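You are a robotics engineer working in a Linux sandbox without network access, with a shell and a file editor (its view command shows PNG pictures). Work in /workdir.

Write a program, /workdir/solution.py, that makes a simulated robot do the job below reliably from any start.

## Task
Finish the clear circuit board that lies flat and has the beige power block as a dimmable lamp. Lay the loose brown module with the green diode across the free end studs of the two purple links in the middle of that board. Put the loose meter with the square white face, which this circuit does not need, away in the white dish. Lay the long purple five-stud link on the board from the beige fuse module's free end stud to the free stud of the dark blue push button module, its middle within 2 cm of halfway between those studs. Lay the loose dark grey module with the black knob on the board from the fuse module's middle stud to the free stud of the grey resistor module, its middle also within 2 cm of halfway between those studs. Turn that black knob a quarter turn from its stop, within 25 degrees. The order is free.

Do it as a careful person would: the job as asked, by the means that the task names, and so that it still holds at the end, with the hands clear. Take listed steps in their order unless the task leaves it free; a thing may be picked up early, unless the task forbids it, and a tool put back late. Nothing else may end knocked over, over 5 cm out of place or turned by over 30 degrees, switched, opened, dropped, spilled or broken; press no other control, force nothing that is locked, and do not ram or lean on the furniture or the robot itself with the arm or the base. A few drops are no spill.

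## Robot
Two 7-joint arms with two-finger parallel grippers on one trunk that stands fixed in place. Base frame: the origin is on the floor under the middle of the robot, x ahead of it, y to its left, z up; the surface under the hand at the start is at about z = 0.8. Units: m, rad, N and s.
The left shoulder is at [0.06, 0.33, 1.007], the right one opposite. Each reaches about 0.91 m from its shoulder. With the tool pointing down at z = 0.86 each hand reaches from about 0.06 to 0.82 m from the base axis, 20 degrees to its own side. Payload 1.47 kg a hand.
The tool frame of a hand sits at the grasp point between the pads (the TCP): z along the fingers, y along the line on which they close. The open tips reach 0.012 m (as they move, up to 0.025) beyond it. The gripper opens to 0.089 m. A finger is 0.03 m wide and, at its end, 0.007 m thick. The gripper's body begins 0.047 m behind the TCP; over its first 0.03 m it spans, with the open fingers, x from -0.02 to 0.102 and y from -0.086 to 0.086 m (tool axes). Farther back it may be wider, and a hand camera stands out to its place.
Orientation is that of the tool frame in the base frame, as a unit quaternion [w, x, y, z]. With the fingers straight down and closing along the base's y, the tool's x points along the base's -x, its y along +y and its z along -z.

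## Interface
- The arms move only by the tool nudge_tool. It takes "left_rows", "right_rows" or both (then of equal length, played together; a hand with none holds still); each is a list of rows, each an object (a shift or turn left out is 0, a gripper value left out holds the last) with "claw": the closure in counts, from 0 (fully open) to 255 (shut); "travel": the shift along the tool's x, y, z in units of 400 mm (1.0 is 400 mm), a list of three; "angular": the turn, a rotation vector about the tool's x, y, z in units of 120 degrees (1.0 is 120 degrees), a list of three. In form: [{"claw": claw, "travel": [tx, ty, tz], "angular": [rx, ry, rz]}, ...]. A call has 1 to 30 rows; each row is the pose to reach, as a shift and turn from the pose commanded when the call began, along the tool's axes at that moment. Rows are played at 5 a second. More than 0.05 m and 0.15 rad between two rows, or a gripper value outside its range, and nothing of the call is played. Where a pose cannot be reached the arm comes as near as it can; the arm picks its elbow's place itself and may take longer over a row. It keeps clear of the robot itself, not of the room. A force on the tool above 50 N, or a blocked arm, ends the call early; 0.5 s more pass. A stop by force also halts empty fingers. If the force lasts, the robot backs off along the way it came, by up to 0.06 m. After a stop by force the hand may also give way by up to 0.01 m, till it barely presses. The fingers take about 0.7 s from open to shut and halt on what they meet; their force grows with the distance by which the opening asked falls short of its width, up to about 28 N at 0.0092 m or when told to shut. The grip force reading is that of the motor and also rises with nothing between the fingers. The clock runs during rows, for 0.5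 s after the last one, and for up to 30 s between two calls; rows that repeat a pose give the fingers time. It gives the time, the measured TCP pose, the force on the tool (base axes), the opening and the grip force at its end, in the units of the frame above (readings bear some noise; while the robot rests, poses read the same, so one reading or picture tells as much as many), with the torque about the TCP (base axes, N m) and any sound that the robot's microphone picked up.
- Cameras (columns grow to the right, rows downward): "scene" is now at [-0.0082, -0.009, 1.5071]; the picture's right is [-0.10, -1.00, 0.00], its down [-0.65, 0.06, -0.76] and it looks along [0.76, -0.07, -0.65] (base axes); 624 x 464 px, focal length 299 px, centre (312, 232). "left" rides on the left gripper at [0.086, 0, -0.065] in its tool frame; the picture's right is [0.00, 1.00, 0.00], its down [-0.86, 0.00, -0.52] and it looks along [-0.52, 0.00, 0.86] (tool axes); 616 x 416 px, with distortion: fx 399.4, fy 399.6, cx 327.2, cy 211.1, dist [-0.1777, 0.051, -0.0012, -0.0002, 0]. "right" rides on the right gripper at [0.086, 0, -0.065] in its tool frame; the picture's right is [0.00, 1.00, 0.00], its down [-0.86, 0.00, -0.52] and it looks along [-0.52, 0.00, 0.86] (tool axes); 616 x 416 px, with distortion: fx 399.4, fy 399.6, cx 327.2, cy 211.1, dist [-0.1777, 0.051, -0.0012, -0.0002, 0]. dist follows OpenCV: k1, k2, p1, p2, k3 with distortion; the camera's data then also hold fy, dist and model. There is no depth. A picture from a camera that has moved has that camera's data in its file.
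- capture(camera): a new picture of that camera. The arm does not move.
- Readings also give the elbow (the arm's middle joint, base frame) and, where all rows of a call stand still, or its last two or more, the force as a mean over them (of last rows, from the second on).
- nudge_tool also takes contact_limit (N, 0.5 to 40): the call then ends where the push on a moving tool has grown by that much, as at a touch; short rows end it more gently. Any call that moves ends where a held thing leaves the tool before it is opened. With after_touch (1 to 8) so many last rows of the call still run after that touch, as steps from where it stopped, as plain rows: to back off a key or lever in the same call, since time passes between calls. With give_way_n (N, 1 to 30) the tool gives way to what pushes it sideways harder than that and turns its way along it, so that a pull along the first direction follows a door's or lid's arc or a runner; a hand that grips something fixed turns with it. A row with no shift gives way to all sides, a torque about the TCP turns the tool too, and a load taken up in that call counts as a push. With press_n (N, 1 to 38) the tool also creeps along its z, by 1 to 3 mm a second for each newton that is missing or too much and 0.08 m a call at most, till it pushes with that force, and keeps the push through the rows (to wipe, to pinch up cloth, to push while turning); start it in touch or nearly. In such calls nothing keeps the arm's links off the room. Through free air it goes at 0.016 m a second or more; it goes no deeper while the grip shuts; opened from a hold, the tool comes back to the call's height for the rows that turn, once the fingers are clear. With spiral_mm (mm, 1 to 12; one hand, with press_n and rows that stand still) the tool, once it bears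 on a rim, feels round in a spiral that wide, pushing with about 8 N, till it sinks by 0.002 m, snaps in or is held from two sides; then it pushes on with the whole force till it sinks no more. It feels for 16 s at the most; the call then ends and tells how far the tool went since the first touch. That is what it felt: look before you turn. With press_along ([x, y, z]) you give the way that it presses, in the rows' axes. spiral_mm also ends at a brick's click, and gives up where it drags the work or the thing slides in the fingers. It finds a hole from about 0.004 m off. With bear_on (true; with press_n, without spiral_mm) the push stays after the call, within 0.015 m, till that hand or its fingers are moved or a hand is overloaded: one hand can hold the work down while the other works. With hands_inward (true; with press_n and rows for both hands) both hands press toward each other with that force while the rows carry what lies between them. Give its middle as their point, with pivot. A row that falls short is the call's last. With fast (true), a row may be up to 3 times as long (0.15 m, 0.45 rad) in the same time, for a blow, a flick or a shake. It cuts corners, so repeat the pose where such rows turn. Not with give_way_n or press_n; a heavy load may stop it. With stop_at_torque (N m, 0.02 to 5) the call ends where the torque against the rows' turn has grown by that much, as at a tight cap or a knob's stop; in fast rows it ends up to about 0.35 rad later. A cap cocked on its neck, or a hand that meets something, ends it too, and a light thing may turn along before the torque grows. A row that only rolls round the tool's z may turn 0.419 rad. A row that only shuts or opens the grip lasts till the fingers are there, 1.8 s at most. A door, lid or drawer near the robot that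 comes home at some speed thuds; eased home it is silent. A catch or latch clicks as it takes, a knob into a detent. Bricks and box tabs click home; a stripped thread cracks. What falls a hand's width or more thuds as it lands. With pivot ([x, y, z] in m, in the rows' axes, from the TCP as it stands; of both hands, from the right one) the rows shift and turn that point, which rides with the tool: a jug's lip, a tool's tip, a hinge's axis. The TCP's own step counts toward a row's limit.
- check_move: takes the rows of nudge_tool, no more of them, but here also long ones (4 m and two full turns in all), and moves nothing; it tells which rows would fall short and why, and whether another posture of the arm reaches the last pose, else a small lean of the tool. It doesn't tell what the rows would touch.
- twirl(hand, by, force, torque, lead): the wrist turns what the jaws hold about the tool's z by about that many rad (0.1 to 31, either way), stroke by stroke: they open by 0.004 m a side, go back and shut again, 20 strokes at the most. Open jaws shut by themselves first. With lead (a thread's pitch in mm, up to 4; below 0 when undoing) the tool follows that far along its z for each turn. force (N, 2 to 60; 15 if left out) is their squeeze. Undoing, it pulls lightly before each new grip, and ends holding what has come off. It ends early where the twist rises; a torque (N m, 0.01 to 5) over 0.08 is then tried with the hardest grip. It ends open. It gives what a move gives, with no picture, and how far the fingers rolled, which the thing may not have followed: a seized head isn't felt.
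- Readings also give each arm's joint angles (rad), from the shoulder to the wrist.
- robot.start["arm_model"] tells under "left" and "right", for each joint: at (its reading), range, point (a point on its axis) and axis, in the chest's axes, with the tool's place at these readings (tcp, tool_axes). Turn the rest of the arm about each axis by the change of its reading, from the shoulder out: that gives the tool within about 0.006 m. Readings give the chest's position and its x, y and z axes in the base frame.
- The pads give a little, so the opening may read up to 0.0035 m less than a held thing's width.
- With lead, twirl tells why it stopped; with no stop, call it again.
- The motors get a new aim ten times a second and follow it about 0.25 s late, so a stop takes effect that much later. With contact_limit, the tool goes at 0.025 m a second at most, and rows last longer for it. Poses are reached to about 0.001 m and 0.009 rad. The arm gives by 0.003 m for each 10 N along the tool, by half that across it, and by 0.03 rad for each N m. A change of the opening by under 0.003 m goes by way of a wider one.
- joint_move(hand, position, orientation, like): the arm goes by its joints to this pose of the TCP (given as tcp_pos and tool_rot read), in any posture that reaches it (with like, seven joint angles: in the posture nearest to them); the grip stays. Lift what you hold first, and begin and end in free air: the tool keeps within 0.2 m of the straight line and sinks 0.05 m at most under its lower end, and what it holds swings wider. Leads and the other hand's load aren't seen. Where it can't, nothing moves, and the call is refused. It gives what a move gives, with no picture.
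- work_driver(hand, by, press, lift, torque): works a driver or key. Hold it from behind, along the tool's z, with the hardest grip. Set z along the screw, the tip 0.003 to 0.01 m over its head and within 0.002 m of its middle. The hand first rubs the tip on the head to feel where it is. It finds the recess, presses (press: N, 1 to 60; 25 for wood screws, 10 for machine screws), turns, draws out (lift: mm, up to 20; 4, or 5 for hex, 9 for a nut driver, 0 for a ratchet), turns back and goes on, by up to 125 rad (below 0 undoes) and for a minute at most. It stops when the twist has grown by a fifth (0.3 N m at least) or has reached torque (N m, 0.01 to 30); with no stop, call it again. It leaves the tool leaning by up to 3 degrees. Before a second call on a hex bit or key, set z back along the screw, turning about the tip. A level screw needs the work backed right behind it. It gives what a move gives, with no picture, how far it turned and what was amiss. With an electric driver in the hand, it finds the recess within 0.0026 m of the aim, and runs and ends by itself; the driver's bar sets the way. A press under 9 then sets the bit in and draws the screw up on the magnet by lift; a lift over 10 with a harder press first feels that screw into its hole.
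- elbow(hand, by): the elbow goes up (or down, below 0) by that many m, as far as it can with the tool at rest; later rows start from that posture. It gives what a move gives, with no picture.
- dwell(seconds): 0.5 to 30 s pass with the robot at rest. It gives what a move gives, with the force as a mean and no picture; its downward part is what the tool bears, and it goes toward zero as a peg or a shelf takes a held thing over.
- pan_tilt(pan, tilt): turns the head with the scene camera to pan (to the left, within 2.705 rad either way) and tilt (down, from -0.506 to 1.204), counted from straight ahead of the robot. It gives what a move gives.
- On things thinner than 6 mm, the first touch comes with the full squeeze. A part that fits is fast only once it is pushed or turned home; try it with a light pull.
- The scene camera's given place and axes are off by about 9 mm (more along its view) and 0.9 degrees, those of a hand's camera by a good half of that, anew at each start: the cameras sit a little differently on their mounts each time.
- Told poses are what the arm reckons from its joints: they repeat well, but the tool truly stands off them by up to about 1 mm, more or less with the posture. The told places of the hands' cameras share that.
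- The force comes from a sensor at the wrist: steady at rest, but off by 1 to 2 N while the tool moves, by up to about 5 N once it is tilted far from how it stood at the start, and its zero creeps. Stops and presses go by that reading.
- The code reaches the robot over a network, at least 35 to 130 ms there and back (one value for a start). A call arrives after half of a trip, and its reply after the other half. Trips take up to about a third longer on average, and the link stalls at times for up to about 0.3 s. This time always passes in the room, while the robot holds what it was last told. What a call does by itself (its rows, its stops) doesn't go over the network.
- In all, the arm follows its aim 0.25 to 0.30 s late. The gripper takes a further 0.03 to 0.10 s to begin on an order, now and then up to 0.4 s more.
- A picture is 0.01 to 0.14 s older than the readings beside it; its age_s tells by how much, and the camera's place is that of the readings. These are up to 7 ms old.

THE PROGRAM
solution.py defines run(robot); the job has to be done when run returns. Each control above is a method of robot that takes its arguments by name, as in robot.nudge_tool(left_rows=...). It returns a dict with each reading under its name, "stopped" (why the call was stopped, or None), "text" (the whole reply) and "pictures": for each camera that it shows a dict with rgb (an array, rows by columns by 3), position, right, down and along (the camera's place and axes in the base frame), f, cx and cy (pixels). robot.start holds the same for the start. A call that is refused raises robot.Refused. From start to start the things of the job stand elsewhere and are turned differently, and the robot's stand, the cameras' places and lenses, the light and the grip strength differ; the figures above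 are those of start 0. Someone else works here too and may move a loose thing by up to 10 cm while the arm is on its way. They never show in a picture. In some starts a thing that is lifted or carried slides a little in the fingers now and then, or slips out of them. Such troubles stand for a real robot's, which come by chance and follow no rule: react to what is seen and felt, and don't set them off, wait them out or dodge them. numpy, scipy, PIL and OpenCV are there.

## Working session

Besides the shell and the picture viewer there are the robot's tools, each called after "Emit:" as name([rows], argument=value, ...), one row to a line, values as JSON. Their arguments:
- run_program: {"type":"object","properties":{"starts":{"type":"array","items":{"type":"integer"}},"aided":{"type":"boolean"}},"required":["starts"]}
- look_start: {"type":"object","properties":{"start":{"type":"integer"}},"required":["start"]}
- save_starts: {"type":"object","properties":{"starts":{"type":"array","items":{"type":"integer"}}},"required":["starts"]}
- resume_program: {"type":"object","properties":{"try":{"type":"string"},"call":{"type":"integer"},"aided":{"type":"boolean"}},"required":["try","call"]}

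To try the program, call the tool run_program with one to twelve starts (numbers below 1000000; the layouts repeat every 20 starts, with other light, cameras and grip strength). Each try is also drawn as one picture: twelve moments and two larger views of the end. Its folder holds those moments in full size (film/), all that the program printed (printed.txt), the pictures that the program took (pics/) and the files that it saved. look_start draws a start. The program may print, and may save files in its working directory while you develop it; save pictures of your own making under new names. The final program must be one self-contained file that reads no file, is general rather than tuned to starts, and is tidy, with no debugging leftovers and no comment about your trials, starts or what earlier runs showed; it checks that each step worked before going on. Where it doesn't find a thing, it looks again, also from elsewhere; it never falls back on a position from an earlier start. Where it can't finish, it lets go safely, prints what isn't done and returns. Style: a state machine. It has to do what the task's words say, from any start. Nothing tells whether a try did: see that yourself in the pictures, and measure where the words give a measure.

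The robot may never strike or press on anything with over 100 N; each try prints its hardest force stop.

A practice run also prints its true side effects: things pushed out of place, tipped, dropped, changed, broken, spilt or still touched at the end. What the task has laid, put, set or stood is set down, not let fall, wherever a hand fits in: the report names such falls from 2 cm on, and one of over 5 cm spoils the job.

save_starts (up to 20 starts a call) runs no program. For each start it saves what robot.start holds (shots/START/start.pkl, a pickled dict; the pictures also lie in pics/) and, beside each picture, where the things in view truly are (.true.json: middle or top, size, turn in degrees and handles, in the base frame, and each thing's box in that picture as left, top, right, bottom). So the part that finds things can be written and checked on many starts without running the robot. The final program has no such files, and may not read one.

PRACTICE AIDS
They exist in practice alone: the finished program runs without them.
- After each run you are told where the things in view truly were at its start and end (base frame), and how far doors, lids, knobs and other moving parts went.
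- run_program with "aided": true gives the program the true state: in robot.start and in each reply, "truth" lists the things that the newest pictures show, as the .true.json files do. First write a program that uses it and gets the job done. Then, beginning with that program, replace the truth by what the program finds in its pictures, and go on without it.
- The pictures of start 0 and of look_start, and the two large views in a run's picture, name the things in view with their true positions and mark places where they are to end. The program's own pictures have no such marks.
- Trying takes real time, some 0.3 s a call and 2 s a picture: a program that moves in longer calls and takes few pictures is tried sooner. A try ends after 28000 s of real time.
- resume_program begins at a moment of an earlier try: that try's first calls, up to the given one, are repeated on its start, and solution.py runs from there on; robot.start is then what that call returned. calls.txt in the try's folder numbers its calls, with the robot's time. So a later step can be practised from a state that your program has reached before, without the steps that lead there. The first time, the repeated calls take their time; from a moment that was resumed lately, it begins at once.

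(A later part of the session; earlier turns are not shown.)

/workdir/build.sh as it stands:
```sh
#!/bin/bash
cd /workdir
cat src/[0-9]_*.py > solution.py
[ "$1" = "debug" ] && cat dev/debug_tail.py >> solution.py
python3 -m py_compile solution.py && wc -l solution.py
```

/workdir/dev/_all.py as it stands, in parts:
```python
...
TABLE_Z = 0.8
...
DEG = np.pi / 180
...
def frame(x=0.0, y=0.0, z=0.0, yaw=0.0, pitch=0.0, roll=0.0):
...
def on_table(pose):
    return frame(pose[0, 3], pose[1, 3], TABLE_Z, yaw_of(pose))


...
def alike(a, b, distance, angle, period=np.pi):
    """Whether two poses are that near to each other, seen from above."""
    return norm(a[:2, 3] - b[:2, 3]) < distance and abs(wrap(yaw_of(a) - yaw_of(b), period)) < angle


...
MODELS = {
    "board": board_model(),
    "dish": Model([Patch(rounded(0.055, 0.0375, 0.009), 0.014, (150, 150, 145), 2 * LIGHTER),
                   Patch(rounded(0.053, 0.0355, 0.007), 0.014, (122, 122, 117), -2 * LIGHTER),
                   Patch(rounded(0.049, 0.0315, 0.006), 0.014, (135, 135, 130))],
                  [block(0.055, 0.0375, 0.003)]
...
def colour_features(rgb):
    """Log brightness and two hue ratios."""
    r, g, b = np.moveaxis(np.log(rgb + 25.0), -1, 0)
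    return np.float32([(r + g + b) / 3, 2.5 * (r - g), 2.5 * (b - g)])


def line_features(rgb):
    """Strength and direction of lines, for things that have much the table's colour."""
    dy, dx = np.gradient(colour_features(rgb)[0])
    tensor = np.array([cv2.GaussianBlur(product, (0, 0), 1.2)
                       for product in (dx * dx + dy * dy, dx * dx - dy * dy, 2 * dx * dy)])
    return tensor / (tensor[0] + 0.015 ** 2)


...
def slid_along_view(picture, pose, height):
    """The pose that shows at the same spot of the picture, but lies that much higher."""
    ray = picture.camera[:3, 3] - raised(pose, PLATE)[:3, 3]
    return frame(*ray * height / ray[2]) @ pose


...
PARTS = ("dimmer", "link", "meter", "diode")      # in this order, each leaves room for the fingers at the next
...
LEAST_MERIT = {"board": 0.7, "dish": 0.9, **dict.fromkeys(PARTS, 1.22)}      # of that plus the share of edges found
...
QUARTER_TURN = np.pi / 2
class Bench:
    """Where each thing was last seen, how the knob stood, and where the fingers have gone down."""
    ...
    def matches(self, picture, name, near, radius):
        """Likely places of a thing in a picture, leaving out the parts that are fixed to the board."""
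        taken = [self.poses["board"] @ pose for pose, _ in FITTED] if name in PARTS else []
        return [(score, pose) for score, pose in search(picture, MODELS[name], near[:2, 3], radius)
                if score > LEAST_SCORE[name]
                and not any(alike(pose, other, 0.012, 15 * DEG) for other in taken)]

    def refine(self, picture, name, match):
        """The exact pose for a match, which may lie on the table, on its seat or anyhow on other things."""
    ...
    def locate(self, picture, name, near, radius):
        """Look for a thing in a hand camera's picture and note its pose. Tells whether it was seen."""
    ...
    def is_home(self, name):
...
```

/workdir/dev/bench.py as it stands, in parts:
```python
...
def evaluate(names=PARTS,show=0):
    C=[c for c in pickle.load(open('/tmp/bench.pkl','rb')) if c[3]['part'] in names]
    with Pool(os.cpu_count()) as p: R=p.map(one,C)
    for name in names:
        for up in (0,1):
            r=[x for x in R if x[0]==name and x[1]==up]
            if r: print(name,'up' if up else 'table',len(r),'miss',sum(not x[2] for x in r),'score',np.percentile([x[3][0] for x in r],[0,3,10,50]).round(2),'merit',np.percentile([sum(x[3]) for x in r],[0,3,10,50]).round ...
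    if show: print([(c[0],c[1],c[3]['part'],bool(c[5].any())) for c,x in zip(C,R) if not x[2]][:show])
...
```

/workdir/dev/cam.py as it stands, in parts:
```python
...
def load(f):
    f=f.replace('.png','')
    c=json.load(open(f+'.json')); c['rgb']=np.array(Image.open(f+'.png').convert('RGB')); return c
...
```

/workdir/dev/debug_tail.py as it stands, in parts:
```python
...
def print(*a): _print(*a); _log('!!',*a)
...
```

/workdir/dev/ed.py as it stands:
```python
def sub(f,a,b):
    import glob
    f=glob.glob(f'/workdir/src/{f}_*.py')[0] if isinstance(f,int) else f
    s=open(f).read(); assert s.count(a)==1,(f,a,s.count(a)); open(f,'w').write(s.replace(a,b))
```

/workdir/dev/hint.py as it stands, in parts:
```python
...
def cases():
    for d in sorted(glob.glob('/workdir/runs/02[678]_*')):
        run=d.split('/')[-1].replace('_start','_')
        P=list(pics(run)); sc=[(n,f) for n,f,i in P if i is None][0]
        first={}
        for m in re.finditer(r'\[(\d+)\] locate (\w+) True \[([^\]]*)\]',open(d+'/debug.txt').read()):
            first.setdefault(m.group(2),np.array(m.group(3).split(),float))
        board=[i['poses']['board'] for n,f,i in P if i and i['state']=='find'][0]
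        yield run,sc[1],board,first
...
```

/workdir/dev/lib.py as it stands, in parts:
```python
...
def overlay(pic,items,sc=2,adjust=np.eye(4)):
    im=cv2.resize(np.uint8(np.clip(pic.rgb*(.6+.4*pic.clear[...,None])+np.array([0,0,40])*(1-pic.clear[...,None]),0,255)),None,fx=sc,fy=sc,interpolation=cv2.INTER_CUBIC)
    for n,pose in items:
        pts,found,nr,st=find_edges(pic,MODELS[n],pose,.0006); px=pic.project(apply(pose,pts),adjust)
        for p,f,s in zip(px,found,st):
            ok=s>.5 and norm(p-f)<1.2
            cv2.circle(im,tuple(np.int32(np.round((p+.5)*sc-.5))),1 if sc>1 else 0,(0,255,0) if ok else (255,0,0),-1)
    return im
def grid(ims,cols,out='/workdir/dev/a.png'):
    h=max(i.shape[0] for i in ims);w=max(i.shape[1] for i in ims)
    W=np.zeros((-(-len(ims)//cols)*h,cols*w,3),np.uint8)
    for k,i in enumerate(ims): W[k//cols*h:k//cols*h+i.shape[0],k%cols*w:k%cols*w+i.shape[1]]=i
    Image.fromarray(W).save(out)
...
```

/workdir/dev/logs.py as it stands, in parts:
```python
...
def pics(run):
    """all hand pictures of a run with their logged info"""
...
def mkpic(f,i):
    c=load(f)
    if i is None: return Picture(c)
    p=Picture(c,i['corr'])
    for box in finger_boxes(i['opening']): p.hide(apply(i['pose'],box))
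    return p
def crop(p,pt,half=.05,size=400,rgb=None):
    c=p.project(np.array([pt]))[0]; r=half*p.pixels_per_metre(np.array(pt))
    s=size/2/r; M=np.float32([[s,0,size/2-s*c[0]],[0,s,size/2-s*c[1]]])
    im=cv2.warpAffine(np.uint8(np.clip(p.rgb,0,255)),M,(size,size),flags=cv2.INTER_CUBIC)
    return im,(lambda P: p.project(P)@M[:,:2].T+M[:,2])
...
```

```bash
cd /workdir/dev && python3 - <<'E'
from ed import sub
sub(3,'''    return line_features(rgb) if model is MODELS["dish"] else colour_features(rgb)
''','''    if model is MODELS["dish"]:
        return line_features(rgb)
    if model is MODELS["dimmer"]:
        return np.r_[colour_features(rgb), 0.3 * line_features(rgb)[1:]]
    return colour_features(rgb)
''')
sub(3,'for things that have much the table\'s colour.','for things that have no hue of their own.')
E
OMP_NUM_THREADS=1 timeout 570 python3 -c "
from bench import *
evaluate(names=('dimmer','meter'),show=10)"
```

```text
dimmer table 216 miss 0 score [0.63 0.69 0.73 0.81] merit [1.52 1.61 1.67 1.76] false [1.18 1.23] t 0.95
dimmer up 99 miss 0 score [0.51 0.56 0.57 0.61] merit [1.44 1.47 1.51 1.55] false [0. 0.] t 0.97
meter table 196 miss 0 score [0.57 0.62 0.66 0.75] merit [1.39 1.46 1.54 1.69] false [0.  0.9] t 0.38
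meter up 4 miss 2 score [0.   0.   0.   0.34] merit [0.   0.   0.   0.77] false [1.07 1.07] t 0.7
[('015_4', 252, 'meter', True), ('028_834824', 255, 'meter', True)]
```

```bash
cd /workdir/dev && python3 - <<'E'
from ed import sub
sub(5,'**dict.fromkeys(PARTS, 0.5)}     #','**dict.fromkeys(PARTS, 0.45)}    #')
E
grep -n -B6 -A3 "\[255\]" ../runs/028_start834824/debug.txt | cut -c1-200; OMP_NUM_THREADS=1 python3 - <<'E'
from bench import *
C=[c for c in pickle.load(open('/tmp/bench.pkl','rb')) if c[3]['part']=='meter' and c[4][2,3]>.805]
for c in C:
    run,n,f,i,P,off=c; p=mkpic(f,i); b=S.Bench(); b.poses=dict(i['poses']); b.poses['meter']=frame(*off)@P
    print(run,n,six(P),off, 'dish',six(b.poses['dish']))
    for s,m in b.matches(p,'meter',b.poses['meter'],.08):
        r=b.refine(p,'meter',m); print('  ',round(s,2),six(m),six(r.pose),round(r.support,2),round(r.visible,2))
E
```

```text
218-    [249] locate link True [ 726.4 -107.4  813.     1.1    0.     0. ]  home True 
219-== find meter call 249 t=387.3 cpu=58
220-        matches meter [(0.68, 0.466, -0.453, 0), (0.56, 0.452, -0.461, 80), (0.51, 0.479, -0.461, 70)]
221-        refine meter [ 467.  -445.9  805.4    3.3    1.    -1.5] sup 0.95 vis 1.00
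222-        refine meter [ 457.1 -426.5  820.4   83.5   -0.5    6.1] sup 0.27 vis 1.00
223-        refine meter [ 479.3 -459.   801.1   72.3   -1.     2.2] sup 0.27 vis 1.00
224:    [255] locate meter True [ 467.  -445.9  805.4    3.3    1.    -1.5]  home True 
225-== finish meter call 255 t=395.4 cpu=59
226-!! All parts are in place and the knob is set.
227-calls 260 t 402.4 cpu 59
015_4 196 [ 472.03 -446.3   806.      2.85    0.1    -1.4 ] [ 0. -0.] dish [ 472.29 -446.46  800.      3.34    0.      0.  ]
   0.67 [ 470.53 -453.8   800.      0.      0.      0.  ] [ 472.03 -446.36  805.97    2.84    0.11   -1.44] 0.86 1.0
   0.57 [ 457.03 -461.3   800.     80.      0.      0.  ] [ 457.94 -443.49  810.35   84.14    0.72    4.76] 0.35 1.0
   0.52 [ 484.03 -461.3   800.     90.      0.      0.  ] [ 483.28 -441.5   810.71   86.32    0.18    3.36] 0.35 1.0
015_4 252 [ 471.98 -446.52  806.      3.      0.     -1.4 ] [0.03251551 0.03388834] dish [ 472.29 -446.46  800.      3.34    0.      0.  ]
   0.67 [ 465.5  -460.64  800.    100.      0.      0.  ] [ 468.18 -456.17  803.25   96.23    3.22   -1.91] 0.4 1.0
   0.58 [ 480.5  -459.14  800.    100.      0.      0.  ] [ 480.73 -419.68  823.17  101.17   -3.65   -4.48] 0.38 1.0
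   0.49 [ 452.   -468.14  800.    100.      0.      0.  ] [ 452.51 -465.68  799.61   99.46   -3.83   -3.28] 0.33 1.0
   0.47 [ 506.   -466.64  800.    100.      0.      0.  ] [ 504.75 -463.35  799.25   95.91   -3.42   -1.1 ] 0.4 1.0
028_834824 213 [ 467.32 -445.79  805.3     3.44    0.9    -1.4 ] [-0.00469611  0.0386285 ] dish [ 467.92 -445.85  800.      4.74    0.      0.  ]
   0.68 [ 467.12 -453.66  800.     10.      0.      0.  ] [ 467.35 -445.63  805.39    3.63    0.77   -1.37] 0.95 1.0
   0.57 [ 452.12 -458.16  800.     80.      0.      0.  ] [ 457.36 -424.48  821.3    81.79   -0.73    6.71] 0.28 1.0
   0.53 [ 480.62 -461.16  800.     70.      0.      0.  ] [ 480.33 -443.72  810.33   73.53   -3.22    3.36] 0.24 1.0
028_834824 255 [ 467.02 -445.96  805.4     3.27    1.     -1.5 ] [0.01389389 0.01263331] dish [ 467.92 -445.85  800.      4.74    0.      0.  ]
   0.68 [ 461.42 -458.83  800.     90.      0.      0.  ] [ 467.88 -428.2   818.93   93.91   -0.76    0.47] 0.38 1.0
   0.59 [ 476.42 -457.33  800.     90.      0.      0.  ] [ 477.67 -452.88  804.57   88.92    4.92    3.07] 0.28 1.0
   0.49 [ 446.42 -460.33  800.     90.      0.      0.  ] [ 449.31 -453.7   805.46   94.45    4.75    0.09] 0.26 1.0
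   0.47 [ 489.92 -464.83  800.     90.      0.      0.  ] [ 490.78 -463.48  799.06   93.83   -1.91    0.89] 0.27 1.0
```

```bash
cd /workdir/dev && cat > m2.py <<'E'
from bench import *
def cases():
    out=[]; rng=np.random.default_rng(2)
    for d in sorted(glob.glob('/workdir/runs/02[678]_*')):
        run=d.split('/')[-1].replace('_start','_'); txt=open(d+'/debug.txt').read()
        got={int(m.group(1)):np.array(m.group(2).split(),float) for m in re.finditer(r'\[(\d+)\] locate meter True \[([^\]]*)\]',txt)}
        for n,f,i in pics(run):
            if n in got and got[n][2]>801:
                P=frame(*got[n][:3]/1000,*got[n][3:]*DEG)
                for k in range(2): out.append((run,n,f,i,P,rng.uniform(-.01,.01,2)))
    return out
def two(c):
    run,n,f,i,P,off=c; p=mkpic(f,i); b=S.Bench(); b.poses=dict(i['poses']); b.poses['meter']=frame(*off)@P
    ok=b.locate(p,'meter',b.poses['meter'],.08)
    return ok and alike(b.poses['meter'],P,.006,.1) and b.is_home('meter')
C=cases()
with Pool(2) as p: R=p.map(two,C)
print(len(R),sum(R),[(c[0],c[1]) for c,r in zip(C,R) if not r])
E
OMP_NUM_THREADS=1 timeout 570 python3 m2.py
```

```text
128 128 []
```

```bash
cd /workdir/dev && python3 - <<'E'
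from ed import sub
sub(5,'''        pose, best = None, LEAST_MERIT[name]
        for score, match in self.matches(picture, name, near, radius):
''','''        pose, best = None, LEAST_MERIT[name]
        matches = self.matches(picture, name, near, radius)
        if name == "meter":     # its square face matches crosswise too
            matches += [(score, match @ frame(yaw=QUARTER_TURN)) for score, match in matches[:1]]
        for score, match in matches:
''')
E
OMP_NUM_THREADS=1 python3 - <<'E'
from bench import *
C=[c for c in pickle.load(open('/tmp/bench.pkl','rb')) if c[3]['part']=='meter' and c[4][2,3]>.805]
rng=np.random.default_rng(0)
for c in C:
    run,n,f,i,P,off=c; p=mkpic(f,i); r=[]
    for o in [off]+list(rng.uniform(-.04,.04,(8,2))):
        b=S.Bench(); b.poses=dict(i['poses']); b.poses['meter']=frame(*o)@P
        ok=b.locate(p,'meter',b.poses['meter'],.08); r.append(int(ok)+int(ok and alike(b.poses['meter'],P,.004,.1)))
    print(run,n,r)
E
```

```text
015_4 196 [2, 0, 2, 0, 2, 2, 0, 0, 0]
015_4 252 [0, 0, 2, 2, 0, 2, 0, 2, 2]
028_834824 213 [2, 2, 2, 2, 2, 2, 2, 2, 2]
028_834824 255 [2, 2, 2, 2, 2, 2, 2, 2, 2]
```

```bash
cd /workdir/dev && OMP_NUM_THREADS=1 python3 - <<'E'
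from bench import *
C=[c for c in pickle.load(open('/tmp/bench.pkl','rb')) if c[3]['part']=='meter' and c[4][2,3]>.805]
run,n,f,i,P,off=C[1]; p=mkpic(f,i); b=S.Bench(); b.poses=dict(i['poses']); b.poses['meter']=frame(*off)@P
ms=b.matches(p,'meter',b.poses['meter'],.08)
s,m=ms[0]; m=m@frame(yaw=np.pi/2); r=b.refine(p,'meter',m); print(six(m),six(r.pose),r.support)
im,pr=crop(p,P[:3,3],.06,500)
grid([im,overlay(p,[('meter',P)],1)],2)
E
```

```text
[ 465.5  -460.64  800.   -170.      0.      0.  ] [ 467.81 -449.92  803.5  -176.83    0.      0.  ] 0.5112207806078849
```

View /workdir/dev/a.png

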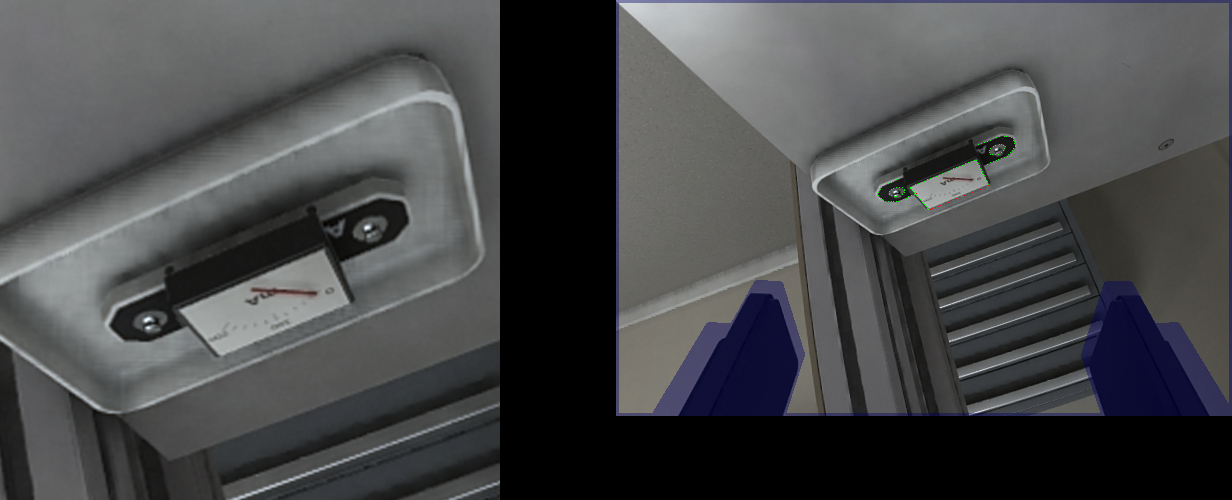

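```bash
cd /workdir/dev && python3 - <<'E'
from ed import sub
sub(5,'''        if name == "meter":     # its square face matches crosswise too
            matches += [(score, match @ frame(yaw=QUARTER_TURN)) for score, match in matches[:1]]
''','''        expected = on_table(slid_along_view(picture, near, TABLE_Z - near[2, 3]))
        matches += [(score, expected) for score, match in matches if alike(match, expected, 0.02, np.pi)][:1]
''')
E
OMP_NUM_THREADS=1 python3 - <<'E'
from bench import *
C=[c for c in pickle.load(open('/tmp/bench.pkl','rb')) if c[3]['part']=='meter' and c[4][2,3]>.805]
rng=np.random.default_rng(0)
for c in C:
    run,n,f,i,P,off=c; p=mkpic(f,i); r=[]
    for o in list(rng.uniform(-.004,.004,(12,2))):
        b=S.Bench(); b.poses=dict(i['poses']); b.poses['meter']=frame(*o)@P
        ok=b.locate(p,'meter',b.poses['meter'],.08); r.append(int(ok)+int(ok and alike(b.poses['meter'],P,.004,.1)))
    print(run,n,r)
E
cd .. && ./build.sh debug && python3 -c "
import random
random.seed(77)
for l in (4,7,6,15,11,14,1,9,12,17,18,3): print(random.randrange(3,49999)*20+l,end=', ')"
```

```text
015_4 196 [2, 2, 2, 2, 2, 2, 2, 2, 2, 2, 2, 2]
015_4 252 [2, 2, 2, 2, 2, 2, 2, 2, 2, 2, 2, 2]
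028_834824 213 [2, 2, 2, 2, 2, 2, 2, 2, 2, 2, 2, 2]
028_834824 255 [2, 2, 2, 2, 2, 2, 2, 2, 2, 2, 2, 2]
1568 solution.py
331304, 427227, 258686, 315275, 253191, 150874, 383201, 624269, 731312, 801357, 311778, 190723, 
```

Emit:
run_program(starts=[331304,427227,258686,315275,253191,150874,383201,624269,731312,801357,311778,190723])

```text
start 331304: the program ran to its end; ended at 400 s after 273 calls; force stops 0; side effects: none; picture: runs/032_start331304/film.png
truly, at the start (base frame, m): green diode module middle [0.7, 0.15, 0.805], turned 0.0 degrees; middle diode gap top [0.756, -0.051, 0.818], turned -90.0 degrees; meter module middle [0.842, -0.204, 0.809], turned -90.0 degrees; weighing dish top [0.468, -0.444, 0.802], turned 3.0 degrees; five-stud link middle [0.798, -0.249, 0.805], turned -90.0 degrees; flat circuit board middle [0.798, -0.051, 0.804], turned -90.0 degrees; speed control module middle [0.57, -0.11, 0.806], turned 0.0 degrees; speed knob middle [0.57, -0.11, 0.821], turned to 0.0 degrees (shut 0.0, open 180.0); weighing dish middle [0.468, -0.444, 0.807], turned 3.0 degrees; supply switch middle [0.406, 0.016, 0.705], turned to -12.0 degrees (shut -12.0, open 12.0); slide switch middle [0.672, -0.02, 0.825], slid to 0.0 (shut 0.0, open 0.006)
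truly, at the end (base frame, m): green diode module middle [0.757, -0.051, 0.826], turned 0.0 degrees; middle diode gap top [0.756, -0.051, 0.818], turned -90.0 degrees; meter module middle [0.468, -0.444, 0.813], turned -176.0 degrees; weighing dish top [0.468, -0.444, 0.802], turned 3.0 degrees; five-stud link middle [0.728, -0.106, 0.818], turned 0.0 degrees; flat circuit board middle [0.798, -0.051, 0.804], turned -90.0 degrees; speed control module middle [0.701, -0.079, 0.819], turned -1.0 degrees; speed knob middle [0.701, -0.078, 0.834], turned to 88.4 degrees (shut 0.0, open 180.0)
truly, parts that move: speed knob turns from 0 (shut) to 180 (open) degrees: 0 at the start, 0 to 88.4 on the way, 88.4 at the end; supply switch turns from -12 (shut) to 12 (open) degrees: -12 at the start, -12 to -12 on the way, -12 at the end; slide switch slides from 0 (shut) to 6 (open) mm: 0 at the start, 0 to 0 on the way, 0 at the end; push button slides from 0 (shut) to 2 (open) mm: -0 at the start, -0 to -0 on the way, -0 at the end; meter needle turns from 0 (shut) to 95 (open) degrees: 0 at the start, 0 to 0.1 on the way, 0.1 at the end
CARRY: the link can't be set down there with this grip
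All parts are in place and the knob is set.

start 427227: the program ran to its end; ended at 299 s after 195 calls; force stops 0; side effects: none; picture: runs/032_start427227/film.png
truly, at the start (base frame, m): green diode module middle [0.698, 0.066, 0.805], turned 92.0 degrees; middle diode gap top [0.756, -0.101, 0.818], turned -90.0 degrees; meter module middle [0.842, -0.254, 0.809], turned -90.0 degrees; weighing dish top [0.538, -0.296, 0.802], turned 164.0 degrees; five-stud link middle [0.78, -0.32, 0.805], turned -90.0 degrees; flat circuit board middle [0.798, -0.101, 0.804], turned -90.0 degrees; speed control module middle [0.57, -0.16, 0.806], turned 0.0 degrees; speed knob middle [0.57, -0.16, 0.821], turned to 0.0 degrees (shut 0.0, open 180.0); weighing dish middle [0.538, -0.296, 0.807], turned 164.0 degrees; reed switch module middle [0.701, 0.672, 0.817], turned -90.0 degrees; fuse module middle [0.672, -0.129, 0.809], turned -90.0 degrees; slide switch middle [0.672, -0.07, 0.825], slid to 0.0 (shut 0.0, open 0.006); slide switch module middle [0.672, -0.073, 0.816], turned -90.0 degrees; supply switch middle [0.406, -0.034, 0.705], turned to -12.0 degrees (shut -12.0, open 12.0); three-stud link middle [0.757, 0.672, 0.816], turned -90.0 degrees; battery block middle [0.729, 0.714, 0.816], turned -90.0 degrees
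truly, at the end (base frame, m): green diode module middle [0.757, -0.1, 0.826], turned 0.0 degrees; middle diode gap top [0.757, -0.1, 0.818], turned -90.0 degrees; meter module middle [0.538, -0.294, 0.813], turned 165.0 degrees; weighing dish top [0.538, -0.296, 0.802], turned 164.0 degrees; five-stud link middle [0.728, -0.156, 0.818], turned 0.0 degrees; flat circuit board middle [0.799, -0.1, 0.804], turned -90.0 degrees; speed control module middle [0.701, -0.128, 0.819], turned 0.0 degrees
truly, parts that move: speed knob turns from 0 (shut) to 180 (open) degrees: 0 at the start, 0 to 89.8 on the way, 89.8 at the end; slide switch slides from 0 (shut) to 6 (open) mm: 0 at the start, 0 to 0 on the way, 0 at the end; supply switch turns from -12 (shut) to 12 (open) degrees: -12 at the start, -12 to -12 on the way, -12 at the end; push button slides from 0 (shut) to 2 (open) mm: -0 at the start, -0 to -0 on the way, -0 at the end; meter needle turns from 0 (shut) to 95 (open) degrees: 0 at the start, 0 to 0.1 on the way, 0.1 at the end
All parts are in place and the knob is set.

start 258686: the program ran to its end; ended at 349 s after 233 calls; force stops 0; side effects: none; picture: runs/032_start258686/film.png
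truly, at the start (base frame, m): green diode module middle [0.667, 0.226, 0.805], turned 103.0 degrees; middle diode gap top [0.707, 0.049, 0.818], turned -90.0 degrees; meter module middle [0.792, -0.104, 0.809], turned -90.0 degrees; weighing dish top [0.579, -0.364, 0.802], turned 48.0 degrees; five-stud link middle [0.72, -0.178, 0.805], turned -90.0 degrees; flat circuit board middle [0.749, 0.049, 0.804], turned -90.0 degrees; speed control module middle [0.52, -0.01, 0.806], turned 0.0 degrees; speed knob middle [0.52, -0.01, 0.821], turned to 0.0 degrees (shut 0.0, open 180.0); power plug middle [0.657, 0.13, 0.839], turned -90.0 degrees; slide switch module middle [0.623, 0.077, 0.816], turned -90.0 degrees; weighing dish middle [0.579, -0.364, 0.807], turned 48.0 degrees; supply switch middle [0.356, 0.116, 0.705], turned to -12.0 degrees (shut -12.0, open 12.0); power block middle [0.651, 0.119, 0.817], turned -90.0 degrees; fuse module middle [0.623, 0.021, 0.809], turned -90.0 degrees
truly, at the end (base frame, m): green diode module middle [0.707, 0.049, 0.826], turned 0.0 degrees; middle diode gap top [0.706, 0.049, 0.818], turned -90.0 degrees; meter module middle [0.58, -0.363, 0.813], turned 48.0 degrees; weighing dish top [0.579, -0.364, 0.802], turned 48.0 degrees; five-stud link middle [0.679, -0.007, 0.818], turned 0.0 degrees; flat circuit board middle [0.748, 0.049, 0.804], turned -90.0 degrees; speed control module middle [0.65, 0.021, 0.819], turned 180.0 degrees; speed knob middle [0.65, 0.019, 0.834], turned to 90.1 degrees (shut 0.0, open 180.0)
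truly, parts that move: speed knob turns from 0 (shut) to 180 (open) degrees: 0 at the start, 0 to 90.1 on the way, 90.1 at the end; supply switch turns from -12 (shut) to 12 (open) degrees: -12 at the start, -12 to -12 on the way, -12 at the end; slide switch slides from 0 (shut) to 6 (open) mm: 0 at the start, 0 to 0 on the way, 0 at the end; push button slides from 0 (shut) to 2 (open) mm: -0 at the start, -0 to -0 on the way, -0 at the end; meter needle turns from 0 (shut) to 95 (open) degrees: 0 at the start, 0 to 0.1 on the way, 0 at the end
CARRY: the meter slipped out of the fingers
All parts are in place and the knob is set.

start 315275: the program ran to its end; ended at 316 s after 219 calls; force stops 0; side effects: none; picture: runs/032_start315275/film.png
truly, at the start (base frame, m): green diode module middle [0.646, 0.217, 0.805], turned 95.0 degrees; middle diode gap top [0.707, 0.049, 0.818], turned -90.0 degrees; meter module middle [0.792, -0.104, 0.809], turned -90.0 degrees; weighing dish top [0.521, -0.323, 0.802], turned -25.0 degrees; five-stud link middle [0.719, -0.178, 0.805], turned -90.0 degrees; flat circuit board middle [0.749, 0.049, 0.804], turned -90.0 degrees; speed control module middle [0.52, -0.01, 0.806], turned 0.0 degrees; speed knob middle [0.52, -0.01, 0.821], turned to 0.0 degrees (shut 0.0, open 180.0); reed switch module middle [0.651, 0.822, 0.817], turned -90.0 degrees; weighing dish middle [0.521, -0.323, 0.807], turned -25.0 degrees; three-stud link middle [0.707, 0.822, 0.816], turned -90.0 degrees; battery block middle [0.679, 0.864, 0.816], turned -90.0 degrees; three-stud link middle [0.679, 0.906, 0.816], turned 0.0 degrees
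truly, at the end (base frame, m): green diode module middle [0.707, 0.049, 0.826], turned 0.0 degrees; middle diode gap top [0.707, 0.049, 0.818], turned -90.0 degrees; meter module middle [0.521, -0.323, 0.813], turned 155.0 degrees; weighing dish top [0.521, -0.323, 0.802], turned -25.0 degrees; five-stud link middle [0.678, -0.007, 0.818], turned 0.0 degrees; flat circuit board middle [0.749, 0.049, 0.804], turned -90.0 degrees; speed control module middle [0.65, 0.021, 0.819], turned 0.0 degrees; speed knob middle [0.65, 0.022, 0.834], turned to 88.1 degrees (shut 0.0, open 180.0)
truly, parts that move: speed knob turns from 0 (shut) to 180 (open) degrees: 0 at the start, 0 to 88.1 on the way, 88.1 at the end; slide switch slides from 0 (shut) to 6 (open) mm: 0 at the start, 0 to 0 on the way, 0 at the end; supply switch turns from -12 (shut) to 12 (open) degrees: -12 at the start, -12 to -12 on the way, -12 at the end; push button slides from 0 (shut) to 2 (open) mm: -0 at the start, -0 to -0 on the way, -0 at the end; meter needle turns from 0 (shut) to 95 (open) degrees: 0 at the start, 0 to 0.2 on the way, 0 at the end
All parts are in place and the knob is set.

start 253191: the program ran to its end; ended at 316 s after 203 calls; force stops 0; side effects: none; picture: runs/032_start253191/film.png
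truly, at the start (base frame, m): green diode module middle [0.663, 0.131, 0.805], turned 64.0 degrees; middle diode gap top [0.706, -0.051, 0.818], turned -90.0 degrees; meter module middle [0.792, -0.204, 0.809], turned -90.0 degrees; weighing dish top [0.412, -0.308, 0.802], turned 173.0 degrees; five-stud link middle [0.742, -0.277, 0.805], turned -90.0 degrees; flat circuit board middle [0.748, -0.051, 0.804], turned -90.0 degrees; speed control module middle [0.52, -0.11, 0.806], turned 0.0 degrees; speed knob middle [0.52, -0.11, 0.821], turned to 0.0 degrees (shut 0.0, open 180.0); weighing dish middle [0.412, -0.308, 0.807], turned 173.0 degrees; fuse module middle [0.622, -0.079, 0.809], turned -90.0 degrees; reed switch module middle [0.651, 0.722, 0.817], turned -90.0 degrees; slide switch module middle [0.622, -0.023, 0.816], turned -90.0 degrees; three-stud link middle [0.707, 0.722, 0.816], turned -90.0 degrees
truly, at the end (base frame, m): green diode module middle [0.707, -0.051, 0.826], turned 0.0 degrees; middle diode gap top [0.706, -0.051, 0.818], turned -90.0 degrees; meter module middle [0.413, -0.308, 0.813], turned 173.0 degrees; weighing dish top [0.412, -0.308, 0.802], turned 173.0 degrees; five-stud link middle [0.68, -0.107, 0.818], turned -180.0 degrees; flat circuit board middle [0.748, -0.051, 0.804], turned -90.0 degrees; speed control module middle [0.651, -0.079, 0.819], turned 0.0 degrees; speed knob middle [0.651, -0.079, 0.834], turned to 88.7 degrees (shut 0.0, open 180.0); weighing dish middle [0.412, -0.308, 0.807], turned 173.0 degrees
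truly, parts that move: speed knob turns from 0 (shut) to 180 (open) degrees: 0 at the start, 0 to 88.7 on the way, 88.7 at the end; slide switch slides from 0 (shut) to 6 (open) mm: 0 at the start, 0 to 0 on the way, 0 at the end; supply switch turns from -12 (shut) to 12 (open) degrees: -12 at the start, -12 to -12 on the way, -12 at the end; push button slides from 0 (shut) to 2 (open) mm: -0 at the start, -0 to -0 on the way, -0 at the end; meter needle turns from 0 (shut) to 95 (open) degrees: 0 at the start, 0 to 0.1 on the way, 0 at the end
All parts are in place and the knob is set.

start 150874: the program ran to its end; ended at 326 s after 220 calls; force stops 0; side effects: none; picture: runs/032_start150874/film.png
truly, at the start (base frame, m): green diode module middle [0.651, 0.178, 0.805], turned 122.0 degrees; middle diode gap top [0.706, -0.001, 0.818], turned -90.0 degrees; meter module middle [0.792, -0.154, 0.809], turned -90.0 degrees; weighing dish top [0.512, -0.235, 0.802], turned -14.0 degrees; five-stud link middle [0.744, -0.211, 0.805], turned -90.0 degrees; flat circuit board middle [0.748, -0.001, 0.804], turned -90.0 degrees; speed control module middle [0.52, -0.06, 0.806], turned 0.0 degrees; speed knob middle [0.52, -0.06, 0.821], turned to 0.0 degrees (shut 0.0, open 180.0); weighing dish middle [0.512, -0.235, 0.807], turned -14.0 degrees; slide switch middle [0.623, 0.03, 0.825], slid to 0.0 (shut 0.0, open 0.006); power plug middle [0.657, 0.08, 0.839], turned -90.0 degrees; slide switch module middle [0.623, 0.027, 0.816], turned -90.0 degrees; power block middle [0.651, 0.069, 0.817], turned -90.0 degrees; fuse module middle [0.622, -0.029, 0.809], turned -90.0 degrees; supply switch middle [0.356, 0.066, 0.705], turned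 to -12.0 degrees (shut -12.0, open 12.0)
truly, at the end (base frame, m): green diode module middle [0.707, -0.001, 0.826], turned 0.0 degrees; middle diode gap top [0.707, -0.001, 0.818], turned -90.0 degrees; meter module middle [0.513, -0.234, 0.813], turned 166.0 degrees; weighing dish top [0.512, -0.235, 0.802], turned -14.0 degrees; five-stud link middle [0.678, -0.057, 0.818], turned 0.0 degrees; flat circuit board middle [0.749, -0.001, 0.804], turned -90.0 degrees; speed control module middle [0.651, -0.029, 0.819], turned 0.0 degrees; speed knob middle [0.651, -0.028, 0.834], turned to 89.4 degrees (shut 0.0, open 180.0)
truly, parts that move: speed knob turns from 0 (shut) to 180 (open) degrees: 0 at the start, 0 to 89.4 on the way, 89.4 at the end; slide switch slides from 0 (shut) to 6 (open) mm: 0 at the start, 0 to 0 on the way, 0 at the end; supply switch turns from -12 (shut) to 12 (open) degrees: -12 at the start, -12 to -12 on the way, -12 at the end; push button slides from 0 (shut) to 2 (open) mm: -0 at the start, -0 to -0 on the way, -0 at the end; meter needle turns from 0 (shut) to 95 (open) degrees: 0 at the start, 0 to 0.1 on the way, 0 at the end
All parts are in place and the knob is set.

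start 383201: the program ran to its end; ended at 333 s after 210 calls; force stops 0; side effects: none; picture: runs/032_start383201/film.png
truly, at the start (base frame, m): green diode module middle [0.51, 0.125, 0.805], turned -107.0 degrees; middle diode gap top [0.556, -0.051, 0.818], turned -90.0 degrees; meter module middle [0.642, -0.204, 0.809], turned -90.0 degrees; weighing dish top [0.416, -0.33, 0.802], turned -171.0 degrees; five-stud link middle [0.595, -0.242, 0.805], turned -90.0 degrees; flat circuit board middle [0.598, -0.051, 0.804], turned -90.0 degrees; speed control module middle [0.37, -0.11, 0.806], turned 0.0 degrees; speed knob middle [0.37, -0.11, 0.821], turned to 0.0 degrees (shut 0.0, open 180.0); power plug middle [0.507, 0.03, 0.839], turned -90.0 degrees; slide switch middle [0.472, -0.02, 0.825], slid to 0.0 (shut 0.0, open 0.006); slide switch module middle [0.472, -0.023, 0.816], turned -90.0 degrees; power block middle [0.501, 0.019, 0.817], turned -90.0 degrees; weighing dish middle [0.416, -0.33, 0.807], turned -171.0 degrees; three-stud link middle [0.528, -0.023, 0.816], turned -90.0 degrees; fuse module middle [0.472, -0.079, 0.809], turned -90.0 degrees; two-stud link middle [0.542, -0.023, 0.809], turned 0.0 degrees
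truly, at the end (base frame, m): green diode module middle [0.556, -0.051, 0.826], turned -1.0 degrees; middle diode gap top [0.556, -0.051, 0.818], turned -90.0 degrees; meter module middle [0.415, -0.33, 0.813], turned -170.0 degrees; weighing dish top [0.416, -0.33, 0.802], turned -171.0 degrees; five-stud link middle [0.529, -0.107, 0.818], turned -180.0 degrees; flat circuit board middle [0.598, -0.051, 0.804], turned -90.0 degrees; speed control module middle [0.501, -0.079, 0.819], turned 0.0 degrees; speed knob middle [0.501, -0.079, 0.834], turned to 89.4 degrees (shut 0.0, open 180.0); weighing dish middle [0.416, -0.33, 0.807], turned -171.0 degrees
truly, parts that move: speed knob turns from 0 (shut) to 180 (open) degrees: 0 at the start, 0 to 89.4 on the way, 89.4 at the end; slide switch slides from 0 (shut) to 6 (open) mm: 0 at the start, 0 to 0 on the way, 0 at the end; push button slides from 0 (shut) to 2 (open) mm: -0 at the start, -0 to -0 on the way, -0 at the end; meter needle turns from 0 (shut) to 95 (open) degrees: 0 at the start, 0 to 0.1 on the way, 0.1 at the end
All parts are in place and the knob is set.

start 624269: the program ran to its end; ended at 306 s after 197 calls; force stops 0; side effects: none; picture: runs/032_start624269/film.png
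truly, at the start (base frame, m): green diode module middle [0.6, 0.2, 0.805], turned 0.0 degrees; middle diode gap top [0.656, -0.001, 0.818], turned -90.0 degrees; meter module middle [0.742, -0.154, 0.809], turned -90.0 degrees; weighing dish top [0.474, -0.275, 0.802], turned 60.0 degrees; five-stud link middle [0.661, -0.179, 0.805], turned -90.0 degrees; flat circuit board middle [0.698, -0.001, 0.804], turned -90.0 degrees; speed control module middle [0.47, -0.06, 0.806], turned 0.0 degrees; speed knob middle [0.47, -0.06, 0.821], turned to 0.0 degrees (shut 0.0, open 180.0); weighing dish middle [0.474, -0.275, 0.807], turned 60.0 degrees; slide switch middle [0.573, 0.03, 0.825], slid to 0.0 (shut 0.0, open 0.006); power plug middle [0.607, 0.08, 0.839], turned -90.0 degrees; slide switch module middle [0.573, 0.027, 0.816], turned -90.0 degrees; power block middle [0.601, 0.069, 0.817], turned -90.0 degrees; fuse module middle [0.572, -0.029, 0.809], turned -90.0 degrees; three-stud link middle [0.629, 0.027, 0.816], turned -90.0 degrees; clear spacer middle [0.628, -0.001, 0.809], turned -90.0 degrees
truly, at the end (base frame, m): green diode module middle [0.657, -0.001, 0.826], turned 0.0 degrees; middle diode gap top [0.656, -0.001, 0.818], turned -90.0 degrees; meter module middle [0.475, -0.274, 0.813], turned 60.0 degrees; weighing dish top [0.474, -0.275, 0.802], turned 60.0 degrees; five-stud link middle [0.629, -0.057, 0.818], turned 180.0 degrees; flat circuit board middle [0.698, -0.001, 0.804], turned -90.0 degrees; speed control module middle [0.601, -0.029, 0.819], turned 0.0 degrees; speed knob middle [0.601, -0.028, 0.834], turned to 89.5 degrees (shut 0.0, open 180.0); weighing dish middle [0.474, -0.275, 0.807], turned 60.0 degrees
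truly, parts that move: speed knob turns from 0 (shut) to 180 (open) degrees: 0 at the start, 0 to 89.7 on the way, 89.5 at the end; slide switch slides from 0 (shut) to 6 (open) mm: 0 at the start, 0 to 0 on the way, 0 at the end; push button slides from 0 (shut) to 2 (open) mm: -0 at the start, -0 to -0 on the way, -0 at the end; meter needle turns from 0 (shut) to 95 (open) degrees: 0 at the start, 0 to 0 on the way, 0 at the end
All parts are in place and the knob is set.

start 731312: the program ran to its end; ended at 299 s after 191 calls; force stops 0; side effects: none; picture: runs/032_start731312/film.png
truly, at the start (base frame, m): green diode module middle [0.591, 0.084, 0.805], turned -59.0 degrees; middle diode gap top [0.656, -0.101, 0.818], turned -90.0 degrees; meter module middle [0.742, -0.254, 0.809], turned -90.0 degrees; weighing dish top [0.462, -0.409, 0.802], turned 88.0 degrees; five-stud link middle [0.675, -0.29, 0.805], turned -90.0 degrees; flat circuit board middle [0.698, -0.101, 0.804], turned -90.0 degrees; speed control module middle [0.47, -0.16, 0.806], turned 0.0 degrees; speed knob middle [0.47, -0.16, 0.821], turned to 0.0 degrees (shut 0.0, open 180.0); reed switch module middle [0.601, 0.672, 0.817], turned -90.0 degrees; weighing dish middle [0.462, -0.409, 0.807], turned 88.0 degrees
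truly, at the end (base frame, m): green diode module middle [0.656, -0.101, 0.826], turned 0.0 degrees; middle diode gap top [0.657, -0.101, 0.818], turned -90.0 degrees; meter module middle [0.462, -0.408, 0.813], turned -92.0 degrees; weighing dish top [0.462, -0.409, 0.802], turned 88.0 degrees; five-stud link middle [0.629, -0.157, 0.818], turned 180.0 degrees; flat circuit board middle [0.699, -0.101, 0.804], turned -90.0 degrees; speed control module middle [0.601, -0.129, 0.819], turned 0.0 degrees; speed knob middle [0.601, -0.127, 0.834], turned to 90.3 degrees (shut 0.0, open 180.0)
truly, parts that move: speed knob turns from 0 (shut) to 180 (open) degrees: 0 at the start, 0 to 90.3 on the way, 90.3 at the end; slide switch slides from 0 (shut) to 6 (open) mm: 0 at the start, 0 to 0 on the way, 0 at the end; push button slides from 0 (shut) to 2 (open) mm: -0 at the start, -0 to -0 on the way, -0 at the end; meter needle turns from 0 (shut) to 95 (open) degrees: 0 at the start, 0 to 0 on the way, 0 at the end
All parts are in place and the knob is set.

start 801357: the program ran to its end; ended at 314 s after 209 calls; force stops 0; side effects: none; picture: runs/032_start801357/film.png
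truly, at the start (base frame, m): green diode module middle [0.544, 0.19, 0.805], turned 114.0 degrees; middle diode gap top [0.606, -0.001, 0.818], turned -90.0 degrees; meter module middle [0.692, -0.154, 0.809], turned -90.0 degrees; weighing dish top [0.479, -0.18, 0.802], turned 178.0 degrees; five-stud link middle [0.629, -0.185, 0.805], turned -90.0 degrees; flat circuit board middle [0.648, -0.001, 0.804], turned -90.0 degrees; speed control module middle [0.42, -0.06, 0.806], turned 0.0 degrees; speed knob middle [0.42, -0.06, 0.821], turned to 0.0 degrees (shut 0.0, open 180.0); weighing dish middle [0.479, -0.18, 0.807], turned 178.0 degrees; reed switch module middle [0.551, 0.772, 0.817], turned -90.0 degrees; three-stud link middle [0.607, 0.772, 0.816], turned -90.0 degrees; fuse module middle [0.522, -0.029, 0.809], turned -90.0 degrees; battery block middle [0.579, 0.814, 0.816], turned -90.0 degrees; slide switch middle [0.523, 0.03, 0.825], slid to 0.0 (shut 0.0, open 0.006); slide switch module middle [0.523, 0.027, 0.816], turned -90.0 degrees; three-stud link middle [0.579, 0.856, 0.816], turned 0.0 degrees
truly, at the end (base frame, m): green diode module middle [0.607, -0.001, 0.826], turned 0.0 degrees; middle diode gap top [0.606, -0.001, 0.818], turned -90.0 degrees; meter module middle [0.48, -0.18, 0.813], turned 178.0 degrees; weighing dish top [0.479, -0.18, 0.802], turned 178.0 degrees; five-stud link middle [0.578, -0.057, 0.818], turned 0.0 degrees; flat circuit board middle [0.648, -0.001, 0.804], turned -90.0 degrees; speed control module middle [0.551, -0.029, 0.819], turned 0.0 degrees; speed knob middle [0.551, -0.03, 0.834], turned to 89.7 degrees (shut 0.0, open 180.0); meter needle middle [0.485, -0.175, 0.821], turned to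 0.0 degrees (shut 0.0, open 95.0); weighing dish middle [0.479, -0.18, 0.807], turned 178.0 degrees
truly, parts that move: speed knob turns from 0 (shut) to 180 (open) degrees: 0 at the start, 0 to 89.7 on the way, 89.7 at the end; slide switch slides from 0 (shut) to 6 (open) mm: 0 at the start, 0 to 0 on the way, 0 at the end; push button slides from 0 (shut) to 2 (open) mm: -0 at the start, -0 to -0 on the way, -0 at the end; meter needle turns from 0 (shut) to 95 (open) degrees: 0 at the start, 0 to 0.1 on the way, 0 at the end
All parts are in place and the knob is set.

start 311778: the program ran to its end; ended at 336 s after 220 calls; force stops 0; side effects: none; picture: runs/032_start311778/film.png
truly, at the start (base frame, m): green diode module middle [0.567, 0.121, 0.805], turned 16.0 degrees; middle diode gap top [0.606, -0.051, 0.818], turned -90.0 degrees; meter module middle [0.692, -0.204, 0.809], turned -90.0 degrees; weighing dish top [0.432, -0.464, 0.802], turned 80.0 degrees; five-stud link middle [0.638, -0.271, 0.805], turned -90.0 degrees; flat circuit board middle [0.648, -0.051, 0.804], turned -90.0 degrees; speed control module middle [0.42, -0.11, 0.806], turned 0.0 degrees; speed knob middle [0.42, -0.11, 0.821], turned to 0.0 degrees (shut 0.0, open 180.0); power plug middle [0.557, 0.03, 0.839], turned -90.0 degrees; slide switch middle [0.522, -0.02, 0.825], slid to 0.0 (shut 0.0, open 0.006); weighing dish middle [0.432, -0.464, 0.807], turned 80.0 degrees; slide switch module middle [0.522, -0.023, 0.816], turned -90.0 degrees; power block middle [0.551, 0.019, 0.817], turned -90.0 degrees; fuse module middle [0.522, -0.079, 0.809], turned -90.0 degrees; three-stud link middle [0.578, -0.023, 0.816], turned -90.0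 degrees; two-stud link middle [0.592, -0.023, 0.809], turned 0.0 degrees
truly, at the end (base frame, m): green diode module middle [0.607, -0.051, 0.826], turned 0.0 degrees; middle diode gap top [0.606, -0.051, 0.818], turned -90.0 degrees; meter module middle [0.432, -0.463, 0.813], turned -100.0 degrees; weighing dish top [0.432, -0.464, 0.802], turned 80.0 degrees; five-stud link middle [0.579, -0.107, 0.818], turned 180.0 degrees; flat circuit board middle [0.648, -0.051, 0.804], turned -90.0 degrees; speed control module middle [0.551, -0.079, 0.819], turned 0.0 degrees; speed knob middle [0.551, -0.081, 0.834], turned to 89.8 degrees (shut 0.0, open 180.0)
truly, parts that move: speed knob turns from 0 (shut) to 180 (open) degrees: 0 at the start, 0 to 89.8 on the way, 89.8 at the end; slide switch slides from 0 (shut) to 6 (open) mm: 0 at the start, 0 to 0 on the way, 0 at the end; push button slides from 0 (shut) to 2 (open) mm: -0 at the start, -0 to -0 on the way, -0 at the end; meter needle turns from 0 (shut) to 95 (open) degrees: 0 at the start, 0 to 0.1 on the way, 0.1 at the end
CARRY: the link slipped out of the fingers
All parts are in place and the knob is set.

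start 190723: the program ran to its end; ended at 310 s after 198 calls; force stops 0; side effects: none; picture: runs/032_start190723/film.png
truly, at the start (base frame, m): green diode module middle [0.613, 0.164, 0.805], turned 4.0 degrees; middle diode gap top [0.656, -0.051, 0.818], turned -90.0 degrees; meter module middle [0.742, -0.204, 0.809], turned -90.0 degrees; weighing dish top [0.359, -0.166, 0.802], turned -94.0 degrees; five-stud link middle [0.672, -0.24, 0.805], turned -90.0 degrees; flat circuit board middle [0.698, -0.051, 0.804], turned -90.0 degrees; speed control module middle [0.47, -0.11, 0.806], turned 0.0 degrees; speed knob middle [0.47, -0.11, 0.821], turned to 0.0 degrees (shut 0.0, open 180.0); weighing dish middle [0.359, -0.166, 0.807], turned -94.0 degrees; fuse module middle [0.572, -0.079, 0.809], turned -90.0 degrees; power plug middle [0.607, 0.03, 0.839], turned -90.0 degrees; slide switch middle [0.572, -0.02, 0.825], slid to 0.0 (shut 0.0, open 0.006); slide switch module middle [0.572, -0.023, 0.816], turned -90.0 degrees; power block middle [0.601, 0.019, 0.817], turned -90.0 degrees; clear spacer middle [0.628, -0.051, 0.809], turned -90.0 degrees; resistor module middle [0.656, -0.079, 0.81], turned 180.0 degrees
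truly, at the end (base frame, m): green diode module middle [0.657, -0.052, 0.826], turned 0.0 degrees; middle diode gap top [0.656, -0.051, 0.818], turned -90.0 degrees; meter module middle [0.359, -0.165, 0.813], turned -94.0 degrees; weighing dish top [0.359, -0.166, 0.802], turned -94.0 degrees; five-stud link middle [0.629, -0.107, 0.818], turned 180.0 degrees; flat circuit board middle [0.698, -0.051, 0.804], turned -90.0 degrees; speed control module middle [0.601, -0.079, 0.819], turned 0.0 degrees; speed knob middle [0.601, -0.077, 0.834], turned to 87.7 degrees (shut 0.0, open 180.0); weighing dish middle [0.359, -0.166, 0.807], turned -94.0 degrees
truly, parts that move: speed knob turns from 0 (shut) to 180 (open) degrees: 0 at the start, 0 to 87.7 on the way, 87.7 at the end; slide switch slides from 0 (shut) to 6 (open) mm: 0 at the start, 0 to 0 on the way, 0 at the end; supply switch turns from -12 (shut) to 12 (open) degrees: -12 at the start, -12 to -12 on the way, -12 at the end; push button slides from 0 (shut) to 2 (open) mm: -0 at the start, -0 to -0 on the way, -0 at the end; meter needle turns from 0 (shut) to 95 (open) degrees: 0 at the start, 0 to 0 on the way, 0 at the end
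All parts are in place and the knob is set.
```

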